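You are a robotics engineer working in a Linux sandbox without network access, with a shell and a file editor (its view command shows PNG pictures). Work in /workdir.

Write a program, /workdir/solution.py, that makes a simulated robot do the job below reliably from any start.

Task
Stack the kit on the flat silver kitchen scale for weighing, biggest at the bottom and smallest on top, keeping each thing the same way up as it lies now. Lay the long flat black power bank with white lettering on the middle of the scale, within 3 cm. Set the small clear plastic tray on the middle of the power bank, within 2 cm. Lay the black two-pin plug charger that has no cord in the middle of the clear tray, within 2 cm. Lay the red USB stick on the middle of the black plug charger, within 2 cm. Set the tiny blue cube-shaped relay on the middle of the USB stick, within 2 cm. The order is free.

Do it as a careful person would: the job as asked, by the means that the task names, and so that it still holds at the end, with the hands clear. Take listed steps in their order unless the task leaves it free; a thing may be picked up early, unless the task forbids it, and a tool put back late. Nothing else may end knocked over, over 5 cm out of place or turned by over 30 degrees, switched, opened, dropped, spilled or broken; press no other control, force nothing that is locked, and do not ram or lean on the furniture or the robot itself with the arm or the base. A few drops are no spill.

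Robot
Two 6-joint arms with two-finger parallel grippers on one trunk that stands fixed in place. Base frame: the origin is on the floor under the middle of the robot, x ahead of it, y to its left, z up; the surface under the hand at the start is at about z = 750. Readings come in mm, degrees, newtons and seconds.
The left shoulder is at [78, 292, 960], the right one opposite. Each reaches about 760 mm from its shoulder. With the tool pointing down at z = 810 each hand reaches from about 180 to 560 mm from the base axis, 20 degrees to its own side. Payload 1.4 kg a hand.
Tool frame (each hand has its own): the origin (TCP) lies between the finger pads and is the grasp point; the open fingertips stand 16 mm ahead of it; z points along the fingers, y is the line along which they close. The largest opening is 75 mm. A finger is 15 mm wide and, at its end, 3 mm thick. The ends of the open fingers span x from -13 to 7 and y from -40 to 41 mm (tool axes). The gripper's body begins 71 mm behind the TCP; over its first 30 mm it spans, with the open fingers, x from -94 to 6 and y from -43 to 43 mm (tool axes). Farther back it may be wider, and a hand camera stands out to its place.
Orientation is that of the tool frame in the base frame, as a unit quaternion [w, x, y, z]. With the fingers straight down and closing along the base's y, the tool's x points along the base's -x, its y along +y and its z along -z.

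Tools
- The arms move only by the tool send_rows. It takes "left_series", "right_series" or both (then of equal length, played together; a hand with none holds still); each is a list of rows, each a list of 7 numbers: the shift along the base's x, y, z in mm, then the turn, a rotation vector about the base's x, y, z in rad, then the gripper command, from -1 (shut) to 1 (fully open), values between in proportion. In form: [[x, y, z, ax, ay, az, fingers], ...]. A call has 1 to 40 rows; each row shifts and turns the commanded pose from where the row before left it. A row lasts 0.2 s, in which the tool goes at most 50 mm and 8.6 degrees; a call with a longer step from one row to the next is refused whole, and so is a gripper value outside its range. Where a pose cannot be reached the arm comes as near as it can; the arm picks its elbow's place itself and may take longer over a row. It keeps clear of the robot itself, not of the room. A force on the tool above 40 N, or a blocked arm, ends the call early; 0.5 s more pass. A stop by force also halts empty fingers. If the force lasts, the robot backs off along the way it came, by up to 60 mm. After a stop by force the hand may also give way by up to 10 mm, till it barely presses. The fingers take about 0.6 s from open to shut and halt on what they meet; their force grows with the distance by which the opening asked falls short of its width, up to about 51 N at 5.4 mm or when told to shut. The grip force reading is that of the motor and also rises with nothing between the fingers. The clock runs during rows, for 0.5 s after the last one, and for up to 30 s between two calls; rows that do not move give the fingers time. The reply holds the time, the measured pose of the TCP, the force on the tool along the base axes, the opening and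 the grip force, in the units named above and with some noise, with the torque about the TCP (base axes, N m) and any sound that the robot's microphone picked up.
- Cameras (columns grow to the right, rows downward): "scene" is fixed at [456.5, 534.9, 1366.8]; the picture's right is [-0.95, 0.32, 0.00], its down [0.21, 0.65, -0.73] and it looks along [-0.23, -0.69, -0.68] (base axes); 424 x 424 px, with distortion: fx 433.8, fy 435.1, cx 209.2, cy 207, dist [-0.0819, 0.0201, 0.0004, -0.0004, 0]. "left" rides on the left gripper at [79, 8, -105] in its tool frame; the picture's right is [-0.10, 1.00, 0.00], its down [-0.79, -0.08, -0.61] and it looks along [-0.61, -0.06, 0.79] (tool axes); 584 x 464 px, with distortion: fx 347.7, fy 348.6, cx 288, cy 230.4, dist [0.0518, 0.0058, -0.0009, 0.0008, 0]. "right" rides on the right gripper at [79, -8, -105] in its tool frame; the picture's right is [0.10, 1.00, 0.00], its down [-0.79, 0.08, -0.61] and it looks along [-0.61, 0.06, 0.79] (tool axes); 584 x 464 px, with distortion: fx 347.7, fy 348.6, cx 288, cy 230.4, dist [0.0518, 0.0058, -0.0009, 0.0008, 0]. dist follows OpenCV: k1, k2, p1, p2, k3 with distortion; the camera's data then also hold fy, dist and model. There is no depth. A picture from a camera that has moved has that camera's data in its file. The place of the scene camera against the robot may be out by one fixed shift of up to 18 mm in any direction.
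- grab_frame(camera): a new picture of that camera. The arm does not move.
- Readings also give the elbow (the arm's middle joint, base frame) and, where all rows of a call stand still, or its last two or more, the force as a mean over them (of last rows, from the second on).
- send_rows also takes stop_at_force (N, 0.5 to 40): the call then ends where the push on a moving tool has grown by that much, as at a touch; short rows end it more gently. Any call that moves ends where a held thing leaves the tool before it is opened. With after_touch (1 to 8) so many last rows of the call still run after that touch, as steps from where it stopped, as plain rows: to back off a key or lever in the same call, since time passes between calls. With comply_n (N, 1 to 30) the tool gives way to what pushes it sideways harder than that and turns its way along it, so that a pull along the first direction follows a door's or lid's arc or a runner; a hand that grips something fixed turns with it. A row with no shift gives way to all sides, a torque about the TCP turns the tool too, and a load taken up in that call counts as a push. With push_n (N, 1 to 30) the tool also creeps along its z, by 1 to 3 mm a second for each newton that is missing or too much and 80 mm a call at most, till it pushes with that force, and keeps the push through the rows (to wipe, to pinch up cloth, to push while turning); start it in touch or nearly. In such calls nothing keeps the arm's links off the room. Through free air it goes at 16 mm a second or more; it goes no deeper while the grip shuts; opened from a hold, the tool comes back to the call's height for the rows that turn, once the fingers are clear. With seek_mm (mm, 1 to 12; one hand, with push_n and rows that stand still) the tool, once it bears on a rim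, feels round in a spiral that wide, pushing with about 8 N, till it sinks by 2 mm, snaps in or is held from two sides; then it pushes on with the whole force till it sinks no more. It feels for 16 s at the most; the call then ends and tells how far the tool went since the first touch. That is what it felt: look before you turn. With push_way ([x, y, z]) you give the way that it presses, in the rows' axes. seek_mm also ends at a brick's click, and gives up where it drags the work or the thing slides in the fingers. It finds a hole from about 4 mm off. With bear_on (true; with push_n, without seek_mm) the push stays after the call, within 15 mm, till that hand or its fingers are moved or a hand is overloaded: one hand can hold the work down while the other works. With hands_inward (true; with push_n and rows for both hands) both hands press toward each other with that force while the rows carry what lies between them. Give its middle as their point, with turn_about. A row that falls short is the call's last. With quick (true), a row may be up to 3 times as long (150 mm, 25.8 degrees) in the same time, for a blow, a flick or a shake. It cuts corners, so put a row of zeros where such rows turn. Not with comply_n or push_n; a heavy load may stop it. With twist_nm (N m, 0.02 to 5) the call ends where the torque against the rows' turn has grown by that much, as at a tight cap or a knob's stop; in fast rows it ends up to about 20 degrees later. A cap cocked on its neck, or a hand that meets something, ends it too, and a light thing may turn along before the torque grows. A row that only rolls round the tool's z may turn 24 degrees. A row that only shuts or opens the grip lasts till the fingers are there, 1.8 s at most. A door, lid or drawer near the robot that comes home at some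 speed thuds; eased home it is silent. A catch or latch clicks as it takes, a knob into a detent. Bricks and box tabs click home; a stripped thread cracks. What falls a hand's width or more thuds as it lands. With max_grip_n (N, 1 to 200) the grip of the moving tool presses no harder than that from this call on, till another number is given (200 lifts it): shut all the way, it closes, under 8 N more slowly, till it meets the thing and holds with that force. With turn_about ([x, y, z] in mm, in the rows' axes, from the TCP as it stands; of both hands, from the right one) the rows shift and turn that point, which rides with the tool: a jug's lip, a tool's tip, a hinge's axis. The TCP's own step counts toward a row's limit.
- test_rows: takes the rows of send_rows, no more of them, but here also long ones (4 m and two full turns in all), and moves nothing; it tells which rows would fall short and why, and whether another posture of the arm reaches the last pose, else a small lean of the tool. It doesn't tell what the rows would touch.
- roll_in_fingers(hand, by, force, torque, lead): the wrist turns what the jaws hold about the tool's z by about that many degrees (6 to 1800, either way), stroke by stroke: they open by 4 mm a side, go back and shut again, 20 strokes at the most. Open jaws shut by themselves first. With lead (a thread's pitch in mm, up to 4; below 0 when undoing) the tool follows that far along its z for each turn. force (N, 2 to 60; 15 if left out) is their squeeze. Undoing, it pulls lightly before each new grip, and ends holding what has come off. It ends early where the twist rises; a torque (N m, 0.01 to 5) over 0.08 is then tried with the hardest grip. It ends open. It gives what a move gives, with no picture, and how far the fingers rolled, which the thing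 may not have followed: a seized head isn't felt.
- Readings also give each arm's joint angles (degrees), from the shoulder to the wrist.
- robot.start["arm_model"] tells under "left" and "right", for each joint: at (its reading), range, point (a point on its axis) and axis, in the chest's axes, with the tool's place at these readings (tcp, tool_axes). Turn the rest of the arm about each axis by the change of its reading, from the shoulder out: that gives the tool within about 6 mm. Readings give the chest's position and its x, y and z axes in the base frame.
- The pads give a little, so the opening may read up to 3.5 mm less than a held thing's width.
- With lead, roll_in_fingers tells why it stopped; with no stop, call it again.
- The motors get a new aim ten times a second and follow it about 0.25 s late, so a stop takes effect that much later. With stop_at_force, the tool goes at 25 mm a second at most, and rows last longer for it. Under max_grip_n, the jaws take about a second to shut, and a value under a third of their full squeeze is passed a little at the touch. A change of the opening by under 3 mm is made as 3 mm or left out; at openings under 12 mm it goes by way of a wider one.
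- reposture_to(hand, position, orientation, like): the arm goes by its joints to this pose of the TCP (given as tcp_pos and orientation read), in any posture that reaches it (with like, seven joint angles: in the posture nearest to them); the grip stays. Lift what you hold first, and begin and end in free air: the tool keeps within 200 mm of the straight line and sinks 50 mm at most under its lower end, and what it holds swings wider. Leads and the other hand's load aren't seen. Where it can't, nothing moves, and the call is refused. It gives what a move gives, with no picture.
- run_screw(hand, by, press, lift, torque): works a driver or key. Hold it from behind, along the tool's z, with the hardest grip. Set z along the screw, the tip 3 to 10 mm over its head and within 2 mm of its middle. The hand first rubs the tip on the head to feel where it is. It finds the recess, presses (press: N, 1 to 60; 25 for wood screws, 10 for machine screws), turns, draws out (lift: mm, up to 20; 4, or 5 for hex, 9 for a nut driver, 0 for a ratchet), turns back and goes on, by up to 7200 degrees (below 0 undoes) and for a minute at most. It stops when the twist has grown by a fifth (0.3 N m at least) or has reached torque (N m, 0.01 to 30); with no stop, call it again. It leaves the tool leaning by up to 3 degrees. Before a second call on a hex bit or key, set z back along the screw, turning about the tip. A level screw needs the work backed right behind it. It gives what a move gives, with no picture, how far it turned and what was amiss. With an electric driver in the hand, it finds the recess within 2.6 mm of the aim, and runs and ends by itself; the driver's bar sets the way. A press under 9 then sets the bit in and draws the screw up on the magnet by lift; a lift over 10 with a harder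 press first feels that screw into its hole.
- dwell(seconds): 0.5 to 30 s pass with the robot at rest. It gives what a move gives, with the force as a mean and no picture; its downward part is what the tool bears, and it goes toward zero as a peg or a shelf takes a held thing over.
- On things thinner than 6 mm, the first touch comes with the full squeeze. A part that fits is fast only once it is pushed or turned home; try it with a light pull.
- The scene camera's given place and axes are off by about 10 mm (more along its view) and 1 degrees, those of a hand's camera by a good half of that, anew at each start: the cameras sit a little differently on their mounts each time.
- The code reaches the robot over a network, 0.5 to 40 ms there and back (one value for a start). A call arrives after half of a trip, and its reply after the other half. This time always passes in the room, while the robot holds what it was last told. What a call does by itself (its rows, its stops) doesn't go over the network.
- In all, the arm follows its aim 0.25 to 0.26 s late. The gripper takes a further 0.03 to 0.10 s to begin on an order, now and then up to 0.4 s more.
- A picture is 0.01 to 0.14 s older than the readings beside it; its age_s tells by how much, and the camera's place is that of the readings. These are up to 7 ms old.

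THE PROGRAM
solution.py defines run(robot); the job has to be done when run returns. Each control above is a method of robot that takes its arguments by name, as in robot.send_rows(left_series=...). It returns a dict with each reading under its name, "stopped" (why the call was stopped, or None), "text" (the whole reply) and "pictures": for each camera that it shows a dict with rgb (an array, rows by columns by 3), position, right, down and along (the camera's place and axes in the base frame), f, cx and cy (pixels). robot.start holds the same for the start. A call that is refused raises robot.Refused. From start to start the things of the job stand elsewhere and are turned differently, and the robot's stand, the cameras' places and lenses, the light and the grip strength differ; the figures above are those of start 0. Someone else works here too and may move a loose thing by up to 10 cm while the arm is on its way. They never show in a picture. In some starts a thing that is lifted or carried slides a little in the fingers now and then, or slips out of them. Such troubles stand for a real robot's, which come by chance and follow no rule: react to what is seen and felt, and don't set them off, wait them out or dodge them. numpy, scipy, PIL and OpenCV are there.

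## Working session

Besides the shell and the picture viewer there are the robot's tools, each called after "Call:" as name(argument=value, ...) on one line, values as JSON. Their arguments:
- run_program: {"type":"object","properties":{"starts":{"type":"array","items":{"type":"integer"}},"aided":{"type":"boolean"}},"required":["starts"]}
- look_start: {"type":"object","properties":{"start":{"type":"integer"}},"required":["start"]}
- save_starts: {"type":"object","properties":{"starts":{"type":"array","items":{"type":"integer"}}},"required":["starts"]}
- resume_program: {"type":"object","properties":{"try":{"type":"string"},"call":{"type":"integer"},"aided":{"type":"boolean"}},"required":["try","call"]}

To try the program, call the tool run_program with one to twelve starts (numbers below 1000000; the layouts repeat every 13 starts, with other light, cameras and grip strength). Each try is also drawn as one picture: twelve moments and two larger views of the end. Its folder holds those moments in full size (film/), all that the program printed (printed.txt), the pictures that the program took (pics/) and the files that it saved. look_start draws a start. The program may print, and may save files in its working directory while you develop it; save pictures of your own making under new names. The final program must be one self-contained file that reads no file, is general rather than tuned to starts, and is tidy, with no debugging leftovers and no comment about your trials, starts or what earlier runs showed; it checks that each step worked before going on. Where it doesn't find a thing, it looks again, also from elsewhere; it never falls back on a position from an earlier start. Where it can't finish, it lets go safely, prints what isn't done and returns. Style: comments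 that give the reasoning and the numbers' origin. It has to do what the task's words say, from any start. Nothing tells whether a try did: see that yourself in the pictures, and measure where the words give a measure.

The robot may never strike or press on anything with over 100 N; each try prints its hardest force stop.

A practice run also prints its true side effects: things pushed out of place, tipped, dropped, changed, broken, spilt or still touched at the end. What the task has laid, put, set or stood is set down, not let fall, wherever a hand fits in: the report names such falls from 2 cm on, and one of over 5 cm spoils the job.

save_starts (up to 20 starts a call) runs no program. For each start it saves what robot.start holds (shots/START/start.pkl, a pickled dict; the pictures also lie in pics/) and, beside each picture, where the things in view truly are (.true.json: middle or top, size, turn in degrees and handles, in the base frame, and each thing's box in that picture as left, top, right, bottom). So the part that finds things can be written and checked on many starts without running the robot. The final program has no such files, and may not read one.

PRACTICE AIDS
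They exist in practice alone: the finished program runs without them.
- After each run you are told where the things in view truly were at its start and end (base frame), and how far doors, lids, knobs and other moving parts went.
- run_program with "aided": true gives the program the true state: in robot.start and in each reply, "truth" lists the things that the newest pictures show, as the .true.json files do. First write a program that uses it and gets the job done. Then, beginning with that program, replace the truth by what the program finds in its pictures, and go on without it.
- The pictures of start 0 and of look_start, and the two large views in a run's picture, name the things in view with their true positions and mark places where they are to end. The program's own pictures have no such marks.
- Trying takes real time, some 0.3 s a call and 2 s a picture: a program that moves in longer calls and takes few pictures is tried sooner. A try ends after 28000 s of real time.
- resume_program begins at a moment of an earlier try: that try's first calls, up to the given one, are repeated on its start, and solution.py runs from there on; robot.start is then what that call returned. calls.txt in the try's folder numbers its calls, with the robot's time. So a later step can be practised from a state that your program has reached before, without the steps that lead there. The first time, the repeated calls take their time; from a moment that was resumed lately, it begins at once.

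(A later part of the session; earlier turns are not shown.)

```bash
cd /workdir && cat src/70_job.py
```

```text
# ---------------------------------------------------------------- the job

# Hand poses as (x, y, z, yaw, tilt). Parked, the arms leave the scene camera's view free. The tour
# passes over the tall box and turns the wrists both ways, which shows their errors.
PARK = {"left": (210, 360, 1030, 0, 10), "right": (210, -400, 1030, 0, 10)}
TOUR = {"left": [(340, 190, 1005, -15, 0), (380, 190, 1005, -70, 10), (370, 130, 1005, 55, 10), (305, 360, 1005, 15, 0)],
        "right": [(350, -130, 990, 20, 5), (390, -150, 990, 80, 10), (370, -100, 990, -55, 10), (320, -330, 990, 0, 0)]}
FOUND = 0.06    # the merit a find needs: clutter reaches this at the most, true things mostly 0.1 to 0.3
STRAY = 130     # how far a thing may be from where it was: someone may move it by 10 cm


def hand_pose(x, y, z, yaw, tilt):
    return shifted(hand_turn(yaw, tilt), (x, y, z))


def tilt_of(T):
    return math.degrees(math.acos(min(1.0, T[2, 2])))


class Job:
    def __init__(self, robot):
        self.robot = robot
        self.arms = {hand: Arm(robot, hand) for hand in HANDS}
        self.world = World(robot.start, self.arms)
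        self.planner = Planner(self.world)
        self.things = self.world.things
        self.working = None    # the hand that isn't parked
        self.grip = None       # with which it took, or is about to take, a thing
        self.stuck = False     # the thing in the hand can't be brought anywhere
        self.surveyed = False
        self.in_doubt = None   # the top of the stack, while something that is brought there may hit it
        for hand in HANDS:
            self.world.view(hand, robot.start["pictures"][hand])

    # -- looking

    def picture(self, camera):
        return self.world.view(camera, self.robot.grab_frame(camera=camera)["pictures"][camera])

    def find(self, thing, views, near=None, supports=(None,), least=FOUND):
        """Search the pictures for the thing, everywhere or near a spot. Returns whether it was found."""
        area = WORK_AREA if near is None else (near - STRAY, near + STRAY)
        finds = [find for support in supports for find in search(self.world, thing, support, views, area)]
        if near is not None and self.surveyed and (thing.anchor is not None or thing.last is not None):
            # What has strayed lies where the desk was bare before.
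            finds = [find for find in finds if find.support or self.planner.is_bare(find.pose, thing.size)]
        return self.world.adopt(thing, finds, least)

    def look(self, view, just_set=None):
        """Learn from a picture and follow up what has moved. Returns the things that are where they are
        thought to be. What carries another thing is half hidden and is judged by the one on top; only a
        thing that has just been set down may have tipped."""
        world, seen = self.world, set()
        for thing, (shown, matched) in world.fit(view).items():
            if matched < MATCH and shown > 0.45 and thing.parent not in HANDS:
                if thing.parent is None and self.find(thing, [view], world.frame(thing)[:2, 3]):
                    matched = 1
                elif not world.is_loaded(thing) and world.allow_for_move(
                        view, thing, (3, 3, 6, 5, 5, 2) if thing is just_set else (0, 0, 6, 5, 5, 0)):
                    matched = world.fit(view, [thing]).get(thing, (0, 0))[1]
            if matched >= MATCH:
                seen.add(thing)
        return seen

    def peer(self, spot, height=190):
        """Pictures of a spot from up to three sides, one at a time, each with the things seen in it."""
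        for hand, T in itertools.islice(self.planner.viewpoints(spot, height), 3):
            self.travel(hand, T)
            view = self.picture(hand)
            yield view, self.look(view)

    def tour(self):
        """Pictures of the whole desk: one of the scene camera and four of each hand."""
        self.park()
        views = [self.picture("scene")]
        for thing in self.things:
            if thing.anchor is None and thing.last is None:
                self.find(thing, views, least=1.5 * FOUND)      # the cameras' errors are learnt from these
        for hand in HANDS:
            for station in TOUR[hand]:
                self.sweep(hand, station)
                views.append(self.picture(hand))
                self.world.fit(views[-1])
            self.sweep(hand, PARK[hand])
        return views

    def survey(self):
        """Find the things and the obstacles, and with them the errors of the cameras and the arms."""
        world = self.world
        self.park()
        for hand in HANDS:
            x, y, z = world.tool(hand)[:3, 3]
            if z < 1000:
                self.sweep(hand, (x, y, 1005, 0, 15))
            self.sweep(hand, PARK[hand])
        views = self.tour()
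        for thing in [thing for thing in self.things if thing.parent is None]:
            finds = search(world, thing, None, views)
            if finds and (thing.anchor is None or thing.size[0] < 1.25 * thing.size[1]
                          or math.dist(finds[0].pose[:2, 3], world.frame(thing)[:2, 3]) > 10):
                world.adopt(thing, finds, 0.8 * FOUND)
        self.planner.tall_box = find_tall_box(world, views[:5])
        self.planner.clutter = cluttered_spots(world, views)
        self.surveyed = True

    def seek(self, thing):
        """Look for a lost thing: round the place where it was, then all over the desk, then closely
        at the spots that are most like it. One that has been carried may have dropped onto the stack."""
        scale = self.things[0]
        supports = [None] + [other for other in self.world.known if thing.last is not None and thing.last[2, 3] > DESK + 8
                             and scale in (other, *rests_on(other))]

        def found_near(spot, height):
            views = []
            for view, _ in self.peer(spot, height):
                views.append(view)
                # One picture can't tell the levels of the stack apart.
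                if self.find(thing, views, spot, supports if len(views) > 1 else [None]):
                    return True
            return False

        if thing.last is not None and found_near(thing.last[:2, 3], 190):
            return
        views = self.tour()
        if not (self.find(thing, views, None, supports)
                or any(found_near(find.pose[:2, 3], 130) for find in search(self.world, thing, None, views)[:2])):
            raise Trouble(f"the {thing.name} is nowhere to be seen")

    # -- moving

    def sweep(self, hand, station):
        """Go by the joints to a pose high over the desk."""
        arm = self.arms[hand]
        arm.follow(np.linspace(arm.joints, joints_for(hand, hand_pose(*station)), 10)[1:], 32)

    def travel(self, hand, goal, speed=30):
        if self.working not in (None, hand):
            self.park()
        self.working = hand
        self.arms[hand].follow(self.planner.route(hand, goal), speed)

    def park(self):
        if self.working:
            self.travel(self.working, hand_pose(*PARK[self.working]))
            if self.arms[self.working].opening < FULL_OPEN:
                self.arms[self.working].set_opening(FULL_OPEN)
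            self.working = None

    def glide(self, hand, goal, tolerance=None):
        """A short, slow and straight move, ending within the tolerance if one is given."""
        start = self.world.tool(hand)
        path = [self.world.joints_to_read(hand, nudged(start, difference(start, goal) * part))
                for part in np.linspace(0, 1, 5)[1:]]
        self.arms[hand].follow(path, 9)
        if tolerance:
            self.arms[hand].settle(path[-1], tolerance)

    def withdraw(self, hand):
        """Draw the empty hand out from between the things, and open it for a free view."""
        self.glide(hand, backed_off(self.world.tool(hand), LOOK_HEIGHT))
        self.grip = None
        if self.planner.has_room(hand, self.world.tool(hand)):
            self.arms[hand].set_opening(FULL_OPEN)

    # -- taking and setting down

    def pick(self, hand, thing, grip):
        """Take the thing, looking at it once more at each stage of the way down."""
        world, arm, planned = self.world, self.arms[hand], self.world.bounds(thing)[0]

        def aim(height):
            return backed_off(world.frame(thing) @ grip.pose, height)

        def check_place():
            if thing not in self.look(self.picture(hand)):
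                world.lose(thing)
                raise Trouble(f"the {thing.name} is not where it was")
            if np.abs(difference(planned, world.bounds(thing)[0])).max() > 11:
                raise Trouble(f"the {thing.name} lies otherwise than was planned for")

        if not self.planner.has_room(hand, aim(LOOK_HEIGHT)):
            arm.set_opening(min(arm.opening, grip.opening))
        self.travel(hand, aim(LOOK_HEIGHT))
        check_place()
        self.grip, self.stuck = grip, False
        arm.set_opening(grip.opening)
        for height, tolerance in ((thing.size[2] - thing.tip_height + 8, 1.1), (2, 1.3)):
            self.glide(hand, aim(height), tolerance)
            check_place()
        arm.settle(world.joints_to_read(hand, aim(0)), 0.9)
        arm.set_opening(0, thing.force)
        # The pads give by up to 3.5 mm; leaning fingers stand farther apart.
        if not -4.5 < arm.width - thing.size[grip.axis] < 4 + 0.3 * abs(grip.lean):
            world.lose(thing)
            raise Trouble(f"the fingers have not got the {thing.name}")
        # The pads centre the thing and square it up; only along them does it stay where it was.
        held, found = inverse(grip.pose), inverse(world.tool(hand)) @ world.frame(thing)
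        held[[0, 2], 3] = found[[0, 2], 3]
        spread = np.array([0, 0, 0.5, 1, 1, 1])
        spread[[grip.axis, 1 - grip.axis, 3 + grip.axis]] = 2, 0.5 + 0.5 * abs(grip.lean), 0.4 + 0.1 * abs(grip.lean)
        world.put(thing, hand, world.tool(hand) @ held, spread)

    def holds(self, hand, thing):
        return self.arms[hand].width > thing.size[self.grip.axis] - 5.5

    def check_hold(self, hand, thing):
        """See how the thing sits in the fingers now: it can slide along the pads and turn between them."""
        view = self.picture(hand)
        if not self.holds(hand, thing):
            raise Trouble(f"the {thing.name} has slipped out")
        slide = np.array([0, 0, 0.7, 0, 0, 4])
        slide[[self.grip.axis, 1 - self.grip.axis, 3 + self.grip.axis, 4 - self.grip.axis]] = 5, 1.5, 0.2, 3
        self.world.loosen(thing, slide / 12)
        self.world.allow_for_move(view, thing, slide)
        return self.look(view)

    def place(self, hand, thing, target, support):
        """Set the held thing down at the target, steering by its outline and that of the support."""
        world, arm = self.world, self.arms[hand]
        on_support = inverse(world.frame(support)) @ target

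        def seat():
            T = world.frame(support) @ on_support
            return level_pose(*T[:3, 3], yaw_of(T))

        def aim(height):
            return raised(seat(), height) @ inverse(world.frame(thing)) @ world.tool(hand)

        rim = support.size[2] - support.deck if support else 0
        self.travel(hand, aim(rim + LIFT), 22)
        seen = self.check_hold(hand, thing)
        stack = [support, *rests_on(support)] if support else []
        if stack and not seen.intersection(stack):
            world.lose(stack[-1])
            raise Trouble(f"the {stack[-1].name} is not where it was")
        if np.abs(difference(target, seat())).max() > 25:
            raise Trouble(f"the {support.name} lies otherwise than was planned for")
        # If it stays a little high try after try, it is resting and has been misjudged in the fingers.
        for gap in (2.5, 5, 7):
            for height, tolerance in ((rim + 8, 1.2), (3, 1.2)):
                self.glide(hand, aim(height), tolerance)
                self.check_hold(hand, thing)
            # The aim lies a little past the touch, so that the thing is set down and not let fall.
            arm.settle(world.joints_to_read(hand, aim(-0.7)), 0.9, tries=4)
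            if world.frame(thing)[2, 3] < seat()[2, 3] + gap:
                break
        else:
            raise Trouble(f"the {thing.name} does not go down onto its place")
        self.release(hand, thing, support, seat()[2, 3])

    def drag(self, hand, thing, target):
        self.glide(hand, raised(target, 1) @ inverse(self.world.frame(thing)) @ self.world.tool(hand))
        self.release(hand, thing, None, DESK)

    def release(self, hand, thing, support, height):
        world, arm, T = self.world, self.arms[hand], self.world.frame(thing)
        arm.set_opening(min(arm.width + 11, FULL_OPEN))
        world.put(thing, support, level_pose(*T[:2, 3], height, yaw_of(T)), (0.2, 0.2, 2, 1.5, 1.5, 0.3))
        self.withdraw(hand)
        if thing not in self.look(self.picture(hand), just_set=thing):
            world.lose(thing)
            raise Trouble(f"the {thing.name} is not where it was set down")

    def lower(self, hand, thing):
        """Bring the held thing straight down onto whatever lies below it."""
        T = self.world.frame(thing)
        load = apply(raised(T, DESK - T[2, 3]), thing.body)
        below = lift_needed(np.c_[load, np.zeros(len(load))], self.planner.boxes(), 0, 0)
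        with contextlib.suppress(Trouble):
            self.glide(hand, raised(self.world.tool(hand), DESK + below - T[2, 3]))

    def recover(self):
        """After a trouble, free the working hand. What it still holds is set down on a free place of the
        desk or, if that has been tried, right where it is."""
        hand = self.working
        if self.grip is None:
            return
        self.planner.failed[hand, self.grip] += 1
        for thing in [thing for thing in self.things if thing.parent == hand]:
            if self.holds(hand, thing):
                if not self.stuck:
                    self.stuck = True
                    return self.place(hand, thing, self.planner.place_for_load(hand, thing), None)
                self.lower(hand, thing)
            self.world.lose(thing)
        self.arms[hand].set_opening(self.grip.opening)
        self.withdraw(hand)

    # -- the order of the work

    def seated(self, thing, support):
        """Whether the thing lies level on the middle of its support. One that carries nothing yet is
        held to a closer limit, since it is easily set right."""
        if thing.parent is not support:
            return False
        offset = math.dist(*((self.world.frame(t) @ t.along(1 / 3))[:2, 3] for t in (thing, support)))
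        if self.world.is_loaded(thing):
            return offset < 0.7 * thing.tolerance
        return offset < 0.45 * thing.tolerance and tilt_of(self.world.frame(thing)) < 9

    def undone(self):
        return [(thing, support) for support, thing in zip(self.things, self.things[1:])
                if not self.seated(thing, support)]

    def step(self):
        """The next piece of work on the lowest thing that isn't seated."""
        thing, support = self.undone()[0]
        for needed in (support, thing):
            if needed.anchor is None:
                self.seek(needed)
                return
        if self.in_doubt in self.world.known:
            top, self.in_doubt = self.in_doubt, None
            if not any(top in seen for _, seen in self.peer(self.world.frame(top)[:2, 3])):
                self.world.lose(top)
            return
        move = self.planner.next_move(thing, support)
        if move is None:
            self.surveyed = False
            raise Trouble(f"no move brings the {thing.name} nearer to its place")
        self.pick(move.hand, move.thing, move.grip)
        if move.drags:
            self.drag(move.hand, move.thing, move.target)
            return
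        self.glide(move.hand, raised(self.world.tool(move.hand), LIFT))
        self.check_hold(move.hand, move.thing)
        self.in_doubt = move.support
        self.place(move.hand, move.thing, move.target, move.support)
        self.in_doubt = None

    def let_go(self):
        """Set down what is still held, and clear the hands."""
        self.stuck = True
        for action in (self.recover, self.park):
            with contextlib.suppress(Trouble):
                action()

    def run(self):
        troubles = collections.Counter()
        # Five things, each passed on once, take ten steps; the rest is for troubles.
        for _ in range(50):
            try:
                self.recover()
                if not self.surveyed:
                    self.survey()
                if not self.undone():
                    break
                self.step()
            except Trouble as trouble:
                print("Trouble:", trouble)
                troubles[str(trouble)] += 1
                if troubles[str(trouble)] > 5:
                    break
        self.let_go()
        for thing, support in self.undone():
            print(f"Not done: the {thing.name} does not lie on the middle of the {support.name}.")


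def run(robot):
    Job(robot).run()
```

```bash
cd /workdir && cat src/30_view.py src/40_world.py
```

```text
# ---------------------------------------------------------------- one picture

def camera_pose(picture):
    T = pose(picture["position"])
    left, _, right = np.linalg.svd(np.array([picture["right"], picture["down"], picture["along"]]).T)
    T[:3, :3] = left @ right
    return T


def sample(image, pixels):
    """The image's values at pixels of any shape (..., 2); zero outside of it."""
    count = pixels.size // 2
    sheet = np.zeros((count // 256 + 1, 256, 2), np.float32)    # remap wants the pixels laid out as a picture
    sheet.reshape(-1, 2)[:count] = pixels.reshape(-1, 2)
    values = cv2.remap(image, sheet, None, cv2.INTER_LINEAR)
    return values.reshape(-1, *image.shape[2:])[:count].reshape(pixels.shape[:-1] + image.shape[2:])


class View:
    """A picture with its lens. Points are in the camera's axes."""

    def __init__(self, camera, picture, joints):
        self.camera, self.picture, self.joints = camera, picture, joints
        self.rgb = cv2.GaussianBlur(picture["rgb"].astype(np.float32), (0, 0), 0.7)
        # Differences of logarithms change little with the light and with the camera's colour cast.
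        red, green, blue = cv2.split(np.log(cv2.GaussianBlur(self.rgb, (0, 0), 0.8) + 4))
        self.tones = cv2.merge([green, red - green, blue - green])
        self.grain = 2.5 * np.median(np.abs(self.rgb - cv2.GaussianBlur(self.rgb, (0, 0), 1.2)))
        self.wood_tone = np.median(self.tones, axis=(0, 1))
        self.wood = np.zeros_like(green)                     # how much each pixel looks like the desk
        self.open = np.zeros(green.shape, np.uint8)          # 1 where the picture shows the room
        self.open[4:-4, 4:-4] = 1

    def learn_wood(self, desk):
        """Most of the given points on the desk are bare wood. Shadows darken it but keep its hue."""
        pixels = self.pixels(desk)
        seen = sample(self.tones, pixels)[self.shows(pixels)]
        if len(seen):
            self.wood_tone = np.median(seen, axis=0)
            off = (self.tones - self.wood_tone - (-0.15, 0.03, 0)) / (0.9, 0.2, 0.13)
            self.wood = np.exp(-0.25 * np.square(np.square(off).sum(-1))).astype(np.float32)

    def likeness(self, thing, inner, outer, slack=1.0):
        """How well (0 to 1) the colour at the inner pixels fits the thing, against the wood at the outer
        pixels or, with None, against the picture's wood as a whole."""
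        wood = self.wood_tone if outer is None else sample(self.tones, outer)
        off = (sample(self.tones, inner) - wood - thing.tone) / thing.tone_spread
        return np.exp(-0.5 * np.square(off / slack).sum(-1))

    def pixels(self, points):
        lens = self.picture
        depth = np.maximum(points[..., 2], 1)
        x, y = np.clip(points[..., 0] / depth, -3, 3), np.clip(points[..., 1] / depth, -3, 3)
        k1, k2, p1, p2, _ = lens["dist"]
        r2 = x * x + y * y
        radial = 1 + r2 * (k1 + r2 * k2)
        return np.stack([lens["f"] * (x * radial + 2 * p1 * x * y + p2 * (r2 + 2 * x * x)) + lens["cx"],
                         lens["fy"] * (y * radial + 2 * p2 * x * y + p1 * (r2 + 2 * y * y)) + lens["cy"]], -1)

    def shows(self, pixels):
        return sample(self.open, pixels) > 0

    def mask_gripper(self, tool, width):
        """Shut out the hand's own fingers and all that lies behind their roots."""
        shapes = [np.array([(8, -90, -50), (8, 90, -50), (-60, 90, -90), (-60, -90, -90)])]
        for side in (1, -1):
            edge = finger(width, side)
            heel = edge[5] + (0, 0, -25)
            shapes += [edge[1:5], np.array([edge[0], edge[1], edge[4], edge[5], heel])]
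        covered = np.zeros_like(self.open)
        for shape in shapes:
            cv2.fillConvexPoly(covered, cv2.convexHull(self.pixels(apply(tool, shape)).astype(np.int32)), 1)
        self.open[cv2.dilate(covered, np.ones((11, 11), np.uint8)) > 0] = 0

    def mask_balls(self, middles, radius):
        for middle, pixel in zip(middles, self.pixels(middles)):
            if middle[2] > radius:
                cv2.circle(self.open, pixel.astype(int).tolist(), int(self.picture["f"] * radius / middle[2]), 0, -1)

    def line(self, corners, count):
        """Points spaced evenly in the picture along a chain of corners: the points, their pixels,
        and the normals in the picture that point to the chain's left."""
        rays = np.c_[corners[:, :2], np.ones(len(corners))] / np.maximum(corners[:, 2:], 1)
        along = np.r_[0, np.cumsum(np.linalg.norm(np.diff(rays[:, :2], axis=0), axis=1))]
        ends = []
        for part in (0.5, 0.51):
            at = np.array([np.interp((np.arange(count) + part) / count * along[-1], along, r) for r in rays.T]).T
            ends.append(np.c_[at[:, :2], np.ones(count)] / at[:, 2:])
        pixels = self.pixels(ends[0])
        step = self.pixels(ends[1]) - pixels
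        step /= np.linalg.norm(step, axis=1, keepdims=True) + 1e-12
        return ends[0], pixels, step[:, ::-1] * (1, -1)

    def outline(self, body, count=None):
        """The same for the rim of a convex body, with the normals pointing outward."""
        flat = (body[:, :2] / np.maximum(body[:, 2:], 1)).astype(np.float32)
        ring = cv2.convexHull(flat, returnPoints=False)[:, 0]
        count = count or int(np.clip(cv2.arcLength(flat[ring], True) * self.picture["f"] / 5, 16, 160))
        return self.line(body[np.r_[ring, ring[0]]], count)

    def edge_profiles(self, pixels, normals, shade, reach):
        """Half-pixel steps along each normal, and at each the merit of an edge there (0.5 for a faint one,
        3 at the most) and its exact place. The given shade counts most, but gloss can turn it round."""
        steps = np.arange(-math.ceil(reach) - 1, math.ceil(reach) + 1.1, 0.5)
        spots = pixels[:, None] + normals[:, None] * steps[:, None]
        across = normals[:, None, ::-1] * (1, -1)
        profile = sum(sample(self.rgb, spots + across * k) for k in (-2, -0.7, 0.7, 2)) / 4
        fall = profile[:, :-2] - profile[:, 2:]
        size = np.linalg.norm(fall, axis=2)
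        fall = 0.6 * size if shade is None else np.maximum(fall @ np.array(shade, np.float32), 0.3 * size)
        before, top, after = fall[:, :-2], fall[:, 1:-1], fall[:, 2:]
        peak = (top >= before) & (top > after) & self.shows(spots[:, 2:-2])
        strength = np.minimum(peak * top / np.hypot(0.02 * (profile[:, 2:-2].mean(2) + 20), self.grain), 9)
        places = steps[2:-2] + 0.25 * np.clip((before - after) / np.minimum(before - 2 * top + after, -1e-6), -1, 1)
        return steps[2:-2], strength ** 3.5 / (strength ** 3 + 1), places

    def edges(self, pixels, normals, shade, reach):
        """For each pixel, how far along its normal the best edge within reach lies, and how sure (0 to 1) it is."""
        steps, merit, places = self.edge_profiles(pixels, normals, shade, reach)
        best = np.arange(len(pixels)), (merit * np.exp(-0.5 * (steps / reach) ** 2)).argmax(1)
        return places[best], np.minimum(merit[best], 1)


def pixel_slopes(view, points, origin):
    """How the points' pixels move (n x 2 x 6) as their body is nudged about its origin."""
    moves = [np.cross(np.radians(axis), points - origin) for axis in np.eye(3)] + list(np.eye(3))
    return np.stack([(view.pixels(points + 0.01 * move) - view.pixels(points)) / 0.01 for move in moves], -1)


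def behind(points, T, thing):
    """Which points (camera axes) are hidden by a thing that has the pose T in the camera."""
    back = inverse(T)
    eye, ray = back[:3, 3], apply(back, points) - back[:3, 3] + 1e-9
    low, high = (thing.low - (1, 1, -1) - eye) / ray, (thing.high + (1, 1, 0.5) - eye) / ray
    enter, leave = np.minimum(low, high).max(1), np.maximum(low, high).min(1)
    return (enter < leave) & (enter < 1) & (leave > 0)


# ---------------------------------------------------------------- what is known of the room

# What may be wrong in an arm's readings, as (expected values, standard deviations). Poses are a turn in
# degrees and a shift. The sizes come from fitting this model to pictures of things at known places.
ARM_ERRORS = {
    "foot": ([0, -0.7, 0, 0, 0, 0], [0.6, 0.7, 0.6, 15, 15, 15]),
    "joints": ([0] * 6, [0.5, 0.7, 0.7, 3, 3, 3]),
    "sag": ([0, 1.5, 0.4, 8, 7.5, 0], [0.01, 0.8, 0.8, 3, 3, 3]),     # degrees per metre of the hand's lever
    "mount": ([0] * 6, [0.4, 0.4, 0.4, 6, 6, 6]),
    "rest": ([0] * 6, [0.12, 0.12, 0.12, 0.6, 0.6, 0.6]),      # unexplained; changes as the arm moves
}
SCENE_ERRORS = ([0] * 6, [1, 1, 1, 12, 12, 12])
MATCH = 0.5    # the share of an outline that has to lie on edges for the thing to count as seen there


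def point_weight(pixels):
    """Errors along one outline hang together, so it counts as 25 points at the most."""
    return min(1, 5 / math.sqrt(len(pixels)))


class World:
    """A Kalman filter over the errors of the arms and cameras and the poses of the things."""

    def __init__(self, start, arms):
        self.arms, self.things = arms, make_things()
        self.scene = camera_pose(start["pictures"]["scene"])
        self.mounts = {h: inverse(read_pose(start, h)) @ camera_pose(start["pictures"][h]) for h in HANDS}
        self.last_looked = {h: arms[h].joints for h in HANDS}
        priors = {(h, part): prior for h in HANDS for part, prior in ARM_ERRORS.items()}
        priors["scene"] = SCENE_ERRORS
        priors.update({thing: ([0] * 6, [1] * 6) for thing in self.things})
        self.slot = {key: slice(6 * i, 6 * i + 6) for i, key in enumerate(priors)}
        self.state = np.concatenate([mean for mean, _ in priors.values()]).astype(float)
        self.cov = np.diag(np.concatenate([spread for _, spread in priors.values()]) ** 2.0)
        # However wrong the joints are, the fingertips lie within some millimetres of their reading.
        for hand in HANDS:
            joints = joints_for(hand, shifted(hand_turn(0), (380, ARM_FOOT[hand][1] * 0.7, 850)))
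            (T,), (slopes,) = self.linearised(lambda x: [self.tool(hand, x, joints)], self.state)
            miss = (link_poses(hand, joints)[-1] - T)[:3, 3]
            self.state, self.cov = self.corrected(self.state, slopes[3:] / 8, miss / 8)

    # -- poses, for the best estimate or for another state x

    def tool(self, hand, x=None, joints=None):
        """Where the tool truly is when the joints read so (as they do now, if left out)."""
        x = self.state if x is None else x
        joints = self.arms[hand].joints if joints is None else joints
        foot, offsets, sag, _, rest = (x[self.slot[hand, part]] for part in ARM_ERRORS)
        T = link_poses(hand, joints + offsets + sag * hand_levers(hand, tuple(joints)))[-1]
        base = pose(ARM_FOOT[hand])
        return nudged(nudged(base, foot) @ inverse(base) @ T, rest)

    def joints_to_read(self, hand, T):
        """What the joints have to read for the tool to be truly at T."""
        foot, offsets, sag, _, rest = (self.state[self.slot[hand, part]] for part in ARM_ERRORS)
        base = pose(ARM_FOOT[hand])
        joints = joints_for(hand, base @ inverse(nudged(base, foot)) @ nudged(T, -rest)) - offsets
        return joints - sag * hand_levers(hand, tuple(joints))

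    def mount(self, hand, x):
        return nudged(self.mounts[hand], x[self.slot[hand, "mount"]])

    def camera(self, view, x=None):
        x = self.state if x is None else x
        if view.camera == "scene":
            return nudged(self.scene, x[self.slot["scene"]])
        return self.tool(view.camera, x, view.joints) @ self.mount(view.camera, x)

    def frame(self, carrier, x=None):
        """The pose of a thing, of a hand's tool, or (None) of the room."""
        x = self.state if x is None else x
        if carrier is None:
            return np.eye(4)
        if carrier in HANDS:
            return self.tool(carrier, x)
        return self.frame(carrier.parent, x) @ carrier.anchor @ nudged(np.eye(4), x[self.slot[carrier]])

    def bounds(self, thing):
        """The pose and size of the box round the whole thing, with its pins or plug."""
        length, width, height = thing.size
        return self.frame(thing) @ thing.along(0.5), (length + thing.prong_length, width, height)

    @property
    def known(self):
        return [thing for thing in self.things if thing.anchor is not None]

    def is_loaded(self, thing):
        return any(other.parent is thing for other in self.things)

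    # -- the filter

    def linearised(self, poses_for, x):
        """Some poses at the state x, and for each how it changes with the state (6 x n)."""
        poses = poses_for(x)
        slopes = [[difference(A, B) / 0.02 for A, B in zip(poses, poses_for(x + step))]
                  for step in np.eye(len(x)) * 0.02]
        return poses, np.transpose(slopes, (1, 2, 0))

    def corrected(self, x, slopes, misses):
        """State and covariance after measurements of unit variance that were linearised at x."""
        information = slopes.T @ slopes
        cov = np.linalg.solve(np.eye(len(x)) + self.cov @ information, self.cov)
        cov = (cov + cov.T) / 2
        return self.state + cov @ slopes.T @ (misses + slopes @ (x - self.state)), cov

    def loosen(self, key, spread, keep=1.0):
        """Keep that share of a part of the state and add fresh doubt to it."""
        slot = self.slot[key]
        self.state[slot] *= keep
        self.cov[slot] *= keep
        self.cov[:, slot] *= keep
        self.cov[slot, slot] += np.diag(np.square(spread))

    def put(self, thing, parent, T, spread):
        """Forget where the thing was: it is at T, carried by the parent."""
        thing.parent, thing.anchor = parent, inverse(self.frame(parent)) @ T
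        self.loosen(thing, spread, keep=0.0)

    def lose(self, thing):
        """Where the thing is, and what lay on it, is no longer known."""
        for above in self.known:
            if above.parent is thing:
                self.lose(above)
        thing.last, thing.parent, thing.anchor = self.frame(thing), None, None

    def spotted(self, thing, support, T, view):
        """A search found the thing at T. That holds against the camera, wherever this truly is."""
        self.put(thing, support, T, (0.05, 0.05, 10, 50, 50, 0.05))
        (seen,), (slopes,) = self.linearised(
            lambda x: [inverse(self.camera(view, x)) @ self.frame(thing, x)], self.state)
        across = slopes[3:5] - np.outer(seen[:2, 3] / seen[2, 3], slopes[5])
        self.state, self.cov = self.corrected(self.state, across / 2.5, np.zeros(2))

    # -- pictures

    def view(self, camera, picture):
        """Make a picture that was just taken ready for use."""
        view = View(camera, picture, self.arms[camera].joints if camera in HANDS else None)
        if camera in HANDS:
            # The unexplained error is a new one after some 30 degrees of travel in the joints.
            keep = math.exp(-np.abs(view.joints - self.last_looked[camera]).sum() / 30) * 0.97
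            self.loosen((camera, "rest"), np.array(ARM_ERRORS["rest"][1]) * math.sqrt(1 - keep ** 2), keep)
            self.last_looked[camera] = view.joints
            if not self.knows_mount(camera):
                self.fit_fingers(view)
            view.mask_gripper(inverse(self.mount(camera, self.state)), self.arms[camera].width)
        else:
            # The arms are some 90 mm thick, and a hand with its camera is 200 mm wide.
            for hand in HANDS:
                *links, tool = (inverse(self.camera(view)) @ T for T in link_poses(hand, self.arms[hand].joints))
                view.mask_balls(np.linspace([T[:3, 3] for T in links[:4]], [T[:3, 3] for T in links[1:5]], 8).reshape(-1, 3), 45)
                view.mask_balls(apply(tool, [(-55, 0, -75), (-45, 0, -150), (10, 0, -70), (80, 0, -110), (0, 0, -25)]), 50)
        strip = np.mgrid[390:570:6, -560:400:6, DESK:DESK + 1].reshape(3, -1).T
        view.learn_wood(apply(inverse(self.camera(view)), strip))
        return view

    def knows_mount(self, hand):
        return np.diag(self.cov)[self.slot[hand, "mount"]].sum() < 20

    def fit_fingers(self, view):
        """The fingers are fixed to the tool, so their outline tells how the camera sits on it."""
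        hand = view.camera

        def outline(tool):
            lines = []
            for side in (1, -1):
                edge = apply(tool, finger(self.arms[hand].width, side))
                for i, first, last, count in ((0, 0.25, 0.97, 16), (1, 0.08, 0.92, 10), (2, 0.2, 0.8, 2),
                                              (3, 0.2, 0.85, 5), (4, 0.02, 0.6, 22)):
                    ends = np.array([edge[i] + (edge[i + 1] - edge[i]) * part for part in (first, last)])
                    lines.append(view.line(ends[::-side], count))
            return [np.concatenate(part) for part in zip(*lines)]

        x, slot = self.state.copy(), self.slot[hand, "mount"]
        if not self.knows_mount(hand):
            points, _, normals = outline(inverse(self.mount(hand, x)))
            shifts = np.mgrid[-18:19:1.5, -18:19:1.5, -21:22:3].reshape(3, -1).T
            pixels = view.pixels(points - shifts[:, None])
            red = cv2.GaussianBlur(view.tones[..., 0] + view.tones[..., 1], (0, 0), 1)
            score = np.tanh(3 * (sample(red, pixels + 3 * normals) - sample(red, pixels - 3 * normals)))
            best = shifts[(score * view.shows(pixels)).mean(1).argmax()]
            x[slot][3:] += self.mount(hand, x)[:3, :3] @ best
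        for reach in (6, 4, 2, 2):
            (tool,), (slopes,) = self.linearised(lambda x: [inverse(self.mount(hand, x))], x)
            points, pixels, normals = outline(tool)
            offsets, sure = view.edges(pixels, normals, (-1, -0.3, 0), reach)
            rows = np.einsum("nij,ni->nj", pixel_slopes(view, points, tool[:3, 3]), normals) @ slopes
            weights = 0.7 * (sure > 0.9) / np.hypot(1, offsets / (reach / 4))
            x, cov = self.corrected(x, rows * weights[:, None], offsets * weights)
        share = np.mean((np.abs(offsets) < 1) & (sure > 0.9))
        if share > 0.7:
            self.state, self.cov = x, cov
        return share

    def _outlines(self, view, things, x):
        """For each thing, the part of its outline that the picture should show: pixels, normals,
        the pixels' slopes against the state, and the share of the whole outline."""
        def in_camera(x):
            back = inverse(self.camera(view, x))
            return [back @ self.frame(thing, x) for thing in self.known]

        poses, slopes = (dict(zip(self.known, part)) for part in self.linearised(in_camera, x))
        found = {}
        for thing in things:
            body = apply(poses[thing], thing.body)
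            if body[:, 2].min() < 20:
                continue
            points, pixels, normals = view.outline(body)
            seen = view.shows(pixels)
            for other in self.known:
                if other is not thing and not other.clear and other is not thing.parent:
                    seen &= ~behind(points, poses[other], other)
            if seen.sum() >= 8:
                moves = pixel_slopes(view, points[seen], poses[thing][:3, 3]) @ slopes[thing]
                found[thing] = pixels[seen], normals[seen], moves, seen.mean()
        return found

    def _rough_match(self, view, things):
        """A state that brings the outlines near their places: the best on a grid along the three
        directions in which the doubt of the state moves them the most."""
        outlines = self._outlines(view, [thing for thing in things if thing.parent is None], self.state)
        if not outlines:
            return self.state
        root = np.linalg.cholesky(self.cov + 1e-9 * np.eye(len(self.cov)))
        moves = np.concatenate([m.reshape(-1, len(root)) / math.sqrt(len(m) * len(outlines))
                                for _, _, m, _ in outlines.values()]) @ root
        _, spreads, ways = np.linalg.svd(moves, full_matrices=False)
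        halves = np.minimum(spreads[:3] * 3.5 / 3, (24, 24, 12)).astype(int)     # steps of some 3 pixels
        grid = np.array(list(itertools.product(*[np.linspace(-3.5, 3.5, 2 * n + 1) * (n > 0) for n in halves])))
        changes = root @ ways[:3].T
        score = -0.015 * np.square(grid).sum(1)
        for thing, (pixels, normals, moves, share) in outlines.items():
            few = slice(None, None, max(1, len(pixels) // 24))
            spots = pixels[few] + np.einsum("nik,gk->gni", moves[few] @ changes, grid)
            inner, outer = spots - 3 * normals[few], spots + 4 * normals[few]
            score += share * (view.likeness(thing, inner, outer) * view.shows(inner) * view.shows(outer)).mean(1)
        return self.state + changes @ grid[score.argmax()]

    def _edge_match(self, view, things, x):
        """Draw many states from the doubt, pull the outlines of each onto the nearest edges and keep the
        best. A single pull would often end on a wrong edge, of which clear and glossy things have many."""
        outlines = self._outlines(view, things, x)
        if not outlines:
            return x
        root = np.linalg.cholesky(self.cov + 1e-9 * np.eye(len(x)))
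        slopes = np.concatenate([np.einsum("nij,ni->nj", moves, normals) for _, normals, moves, _ in outlines.values()]) @ root
        weights = np.concatenate([np.full(len(pixels), point_weight(pixels)) for pixels, *_ in outlines.values()])
        ways = np.linalg.svd(slopes * weights[:, None], full_matrices=False)[2][:14]
        slopes, start = slopes @ ways.T, ways @ np.linalg.solve(root, x - self.state)
        reach = min(4 + 3 * np.linalg.norm(slopes, axis=1).max(), 45)
        profiles = [view.edge_profiles(pixels, normals, thing.shade, reach) for thing, (pixels, normals, *_) in outlines.items()]
        steps, merit = profiles[0][0], np.concatenate([profile[1] for profile in profiles])

        def at(table, states):
            index = np.clip(np.rint(2 * ((states - start) @ slopes.T - steps[0])), 0, len(steps) - 1)
            return table[np.arange(len(table)), index.astype(int)]

        draws = np.random.default_rng(0).normal(size=(600, len(start))) * np.linspace(0, 1.3, 600)[:, None]
        states = draws + start * (np.arange(600) % 2)[:, None]
        for blur, keep in ((3, 150), (1.8, 50), (1, 1)):
            kernel = np.exp(-0.5 * ((steps[:, None] - steps) / blur) ** 2)
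            nearness = merit @ kernel + 0.15
            pull = merit @ (kernel * (steps[:, None] - steps)) / nearness
            gain = weights ** 2 / blur ** 2
            inverse_stiffness = inverse(slopes.T * gain @ slopes + np.eye(len(start)))
            for _ in range(4):
                states = states + (at(pull, states) * gain @ slopes - states) @ inverse_stiffness
            scores = np.log(at(nearness, states)) @ weights ** 2 - np.square(states).sum(1)
            states = states[np.argsort(-scores)[:keep]]
        return x + root @ ways.T @ (states[0] - start)

    def _fine_match(self, view, things, x):
        """Bring the outlines onto the edges. Returns the state, its covariance and, for each thing, the
        share of its outline in view and the share of that which lies on an edge."""
        x, cov, shares = self._edge_match(view, things, x), self.cov, {}
        for reach in (3, 2, 2):
            rows, misses, shares = [], [], {}
            for thing, (pixels, normals, moves, seen) in self._outlines(view, things, x).items():
                offsets, sure = view.edges(pixels, normals, thing.shade, reach)
                weights = point_weight(pixels) * sure / np.hypot(0.7, offsets / (reach / 2.5))
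                rows.append(np.einsum("nij,ni->nj", moves, normals) * weights[:, None])
                misses.append(offsets * weights)
                shares[thing] = seen, np.mean(sure * np.exp(-0.5 * (offsets / 1.2) ** 2))
            if rows:
                x, cov = self.corrected(x, np.concatenate(rows), np.concatenate(misses))
        return x, cov, shares

    def fit(self, view, things=None):
        """Fit the things' outlines to the picture and learn from those that match. Returns the shares
        of all that the picture should show."""
        things, report = self.known if things is None else things, {}
        while things:
            x, cov, shares = self._fine_match(view, things, self._rough_match(view, things))
            report.update(shares)
            if all(matched >= MATCH for _, matched in shares.values()):
                self.state, self.cov = x, cov
                for thing in shares:
                    self._vote_on_prongs(view, thing)
                break
            things = sorted(shares, key=lambda thing: shares[thing][1])[1:]
        return report

    def allow_for_move(self, view, thing, spread):
        """Add that much doubt to the thing's pose, if its outline then matches clearly better."""
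        def share():
            return self._fine_match(view, [thing], self.state)[2].get(thing, (0, 1))[1]

        still, cov = share(), self.cov.copy()
        self.loosen(thing, spread)
        if still < 0.9 and share() > max(still + 0.08, MATCH + 0.1):
            return True
        self.cov = cov
        return False

    def _try_find(self, thing, find):
        """Put the thing where a search found it and fit it to the find's pictures. Returns the share of its
        outline that lies on edges. A search can't tell the yaw of a nearly square thing, so several are tried."""
        T, (view, *others) = find.pose, find.views
        if thing.anchor is not None and self.frame(thing)[:2, 0] @ T[:2, 0] < 0:
            T = T @ pose(turn=(0, 0, 180))      # so that what it carries keeps its side
        before, trials = self._saved(thing), []
        for yaw in range(0, 180, 30) if thing.size[0] < 1.25 * thing.size[1] else [0]:
            self._restore(thing, before)
            self.spotted(thing, find.support, T @ pose(turn=(0, 0, yaw)), view)
            self.state, self.cov, shares = self._fine_match(view, [thing], self.state)
            trials.append((shares.get(thing, (1e-3, 0)), self._saved(thing)))
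        first, best = max(trials, key=lambda trial: trial[0][1])
        self._restore(thing, best)
        seen, matched = zip(first, *[self._fine_match(view, [thing], self.state)[2].get(thing, (0, 0)) for view in others])
        return np.average(matched, weights=seen)

    def adopt(self, thing, finds, least):
        """Take over the find with the highest merit, if that is above the least. The merit joins colour and
        outline, since either alone is as good on the keyboard as on a true thing in bad light."""
        before, best, after = self._saved(thing), None, None
        for find in sorted(finds, key=lambda find: -find.score):
            # Clutter has edges everywhere. The outlines of the tray, and of what lies on the stack, are fainter.
            chance = 0.4 if thing.clear or find.support else 0.55
            if find.score * (1 - chance) > least:
                merit = find.score * (self._try_find(thing, find) - chance)
                if merit > least:
                    least, best, after = merit, find, self._saved(thing)
                self._restore(thing, before)
        if best:
            self._restore(thing, after)
            thing.prong_votes = 0.0
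            self._vote_on_prongs(best.views[0], thing)
            for view in best.views[1:]:
                self.fit(view, [thing])
        return bool(best)

    def _saved(self, thing):
        return self.state.copy(), self.cov.copy(), thing.parent, thing.anchor

    def _restore(self, thing, saved):
        self.state, self.cov, thing.parent, thing.anchor = saved[0].copy(), saved[1].copy(), *saved[2:]

    def _vote_on_prongs(self, view, thing):
        """At the end that has the pins or the plug, their lines differ from what lies on both sides."""
        if not thing.prongs or (thing.parent is not None and abs(thing.prong_votes) > 0.5):
            return
        T = inverse(self.camera(view)) @ self.frame(thing)
        lengths = thing.size[0] / 2 + thing.prong_length * np.linspace(0.3, 0.85, 6)
        pixels = view.pixels(apply(T, [[[(end * x, y, z) for y in (middle, *sides)]
                                        for x in lengths for middle, z, *sides in thing.prongs] for end in (1, -1)]))
        tones = sample(view.tones, pixels) * (1, 3, 3)
        ridge = ((tones[:, :, 0] - tones[:, :, 1]) * (tones[:, :, 0] - tones[:, :, 2])).sum(-1)
        # Bare wood has no ridges at all, so an end that is hidden counts as a faint one.
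        plus, minus = np.where(view.shows(pixels).all(2), np.sqrt(np.clip(ridge, 0, 0.25)), 0.12).mean(1)
        thing.prong_votes += (plus - minus) * 200 / T[2, 3]
```

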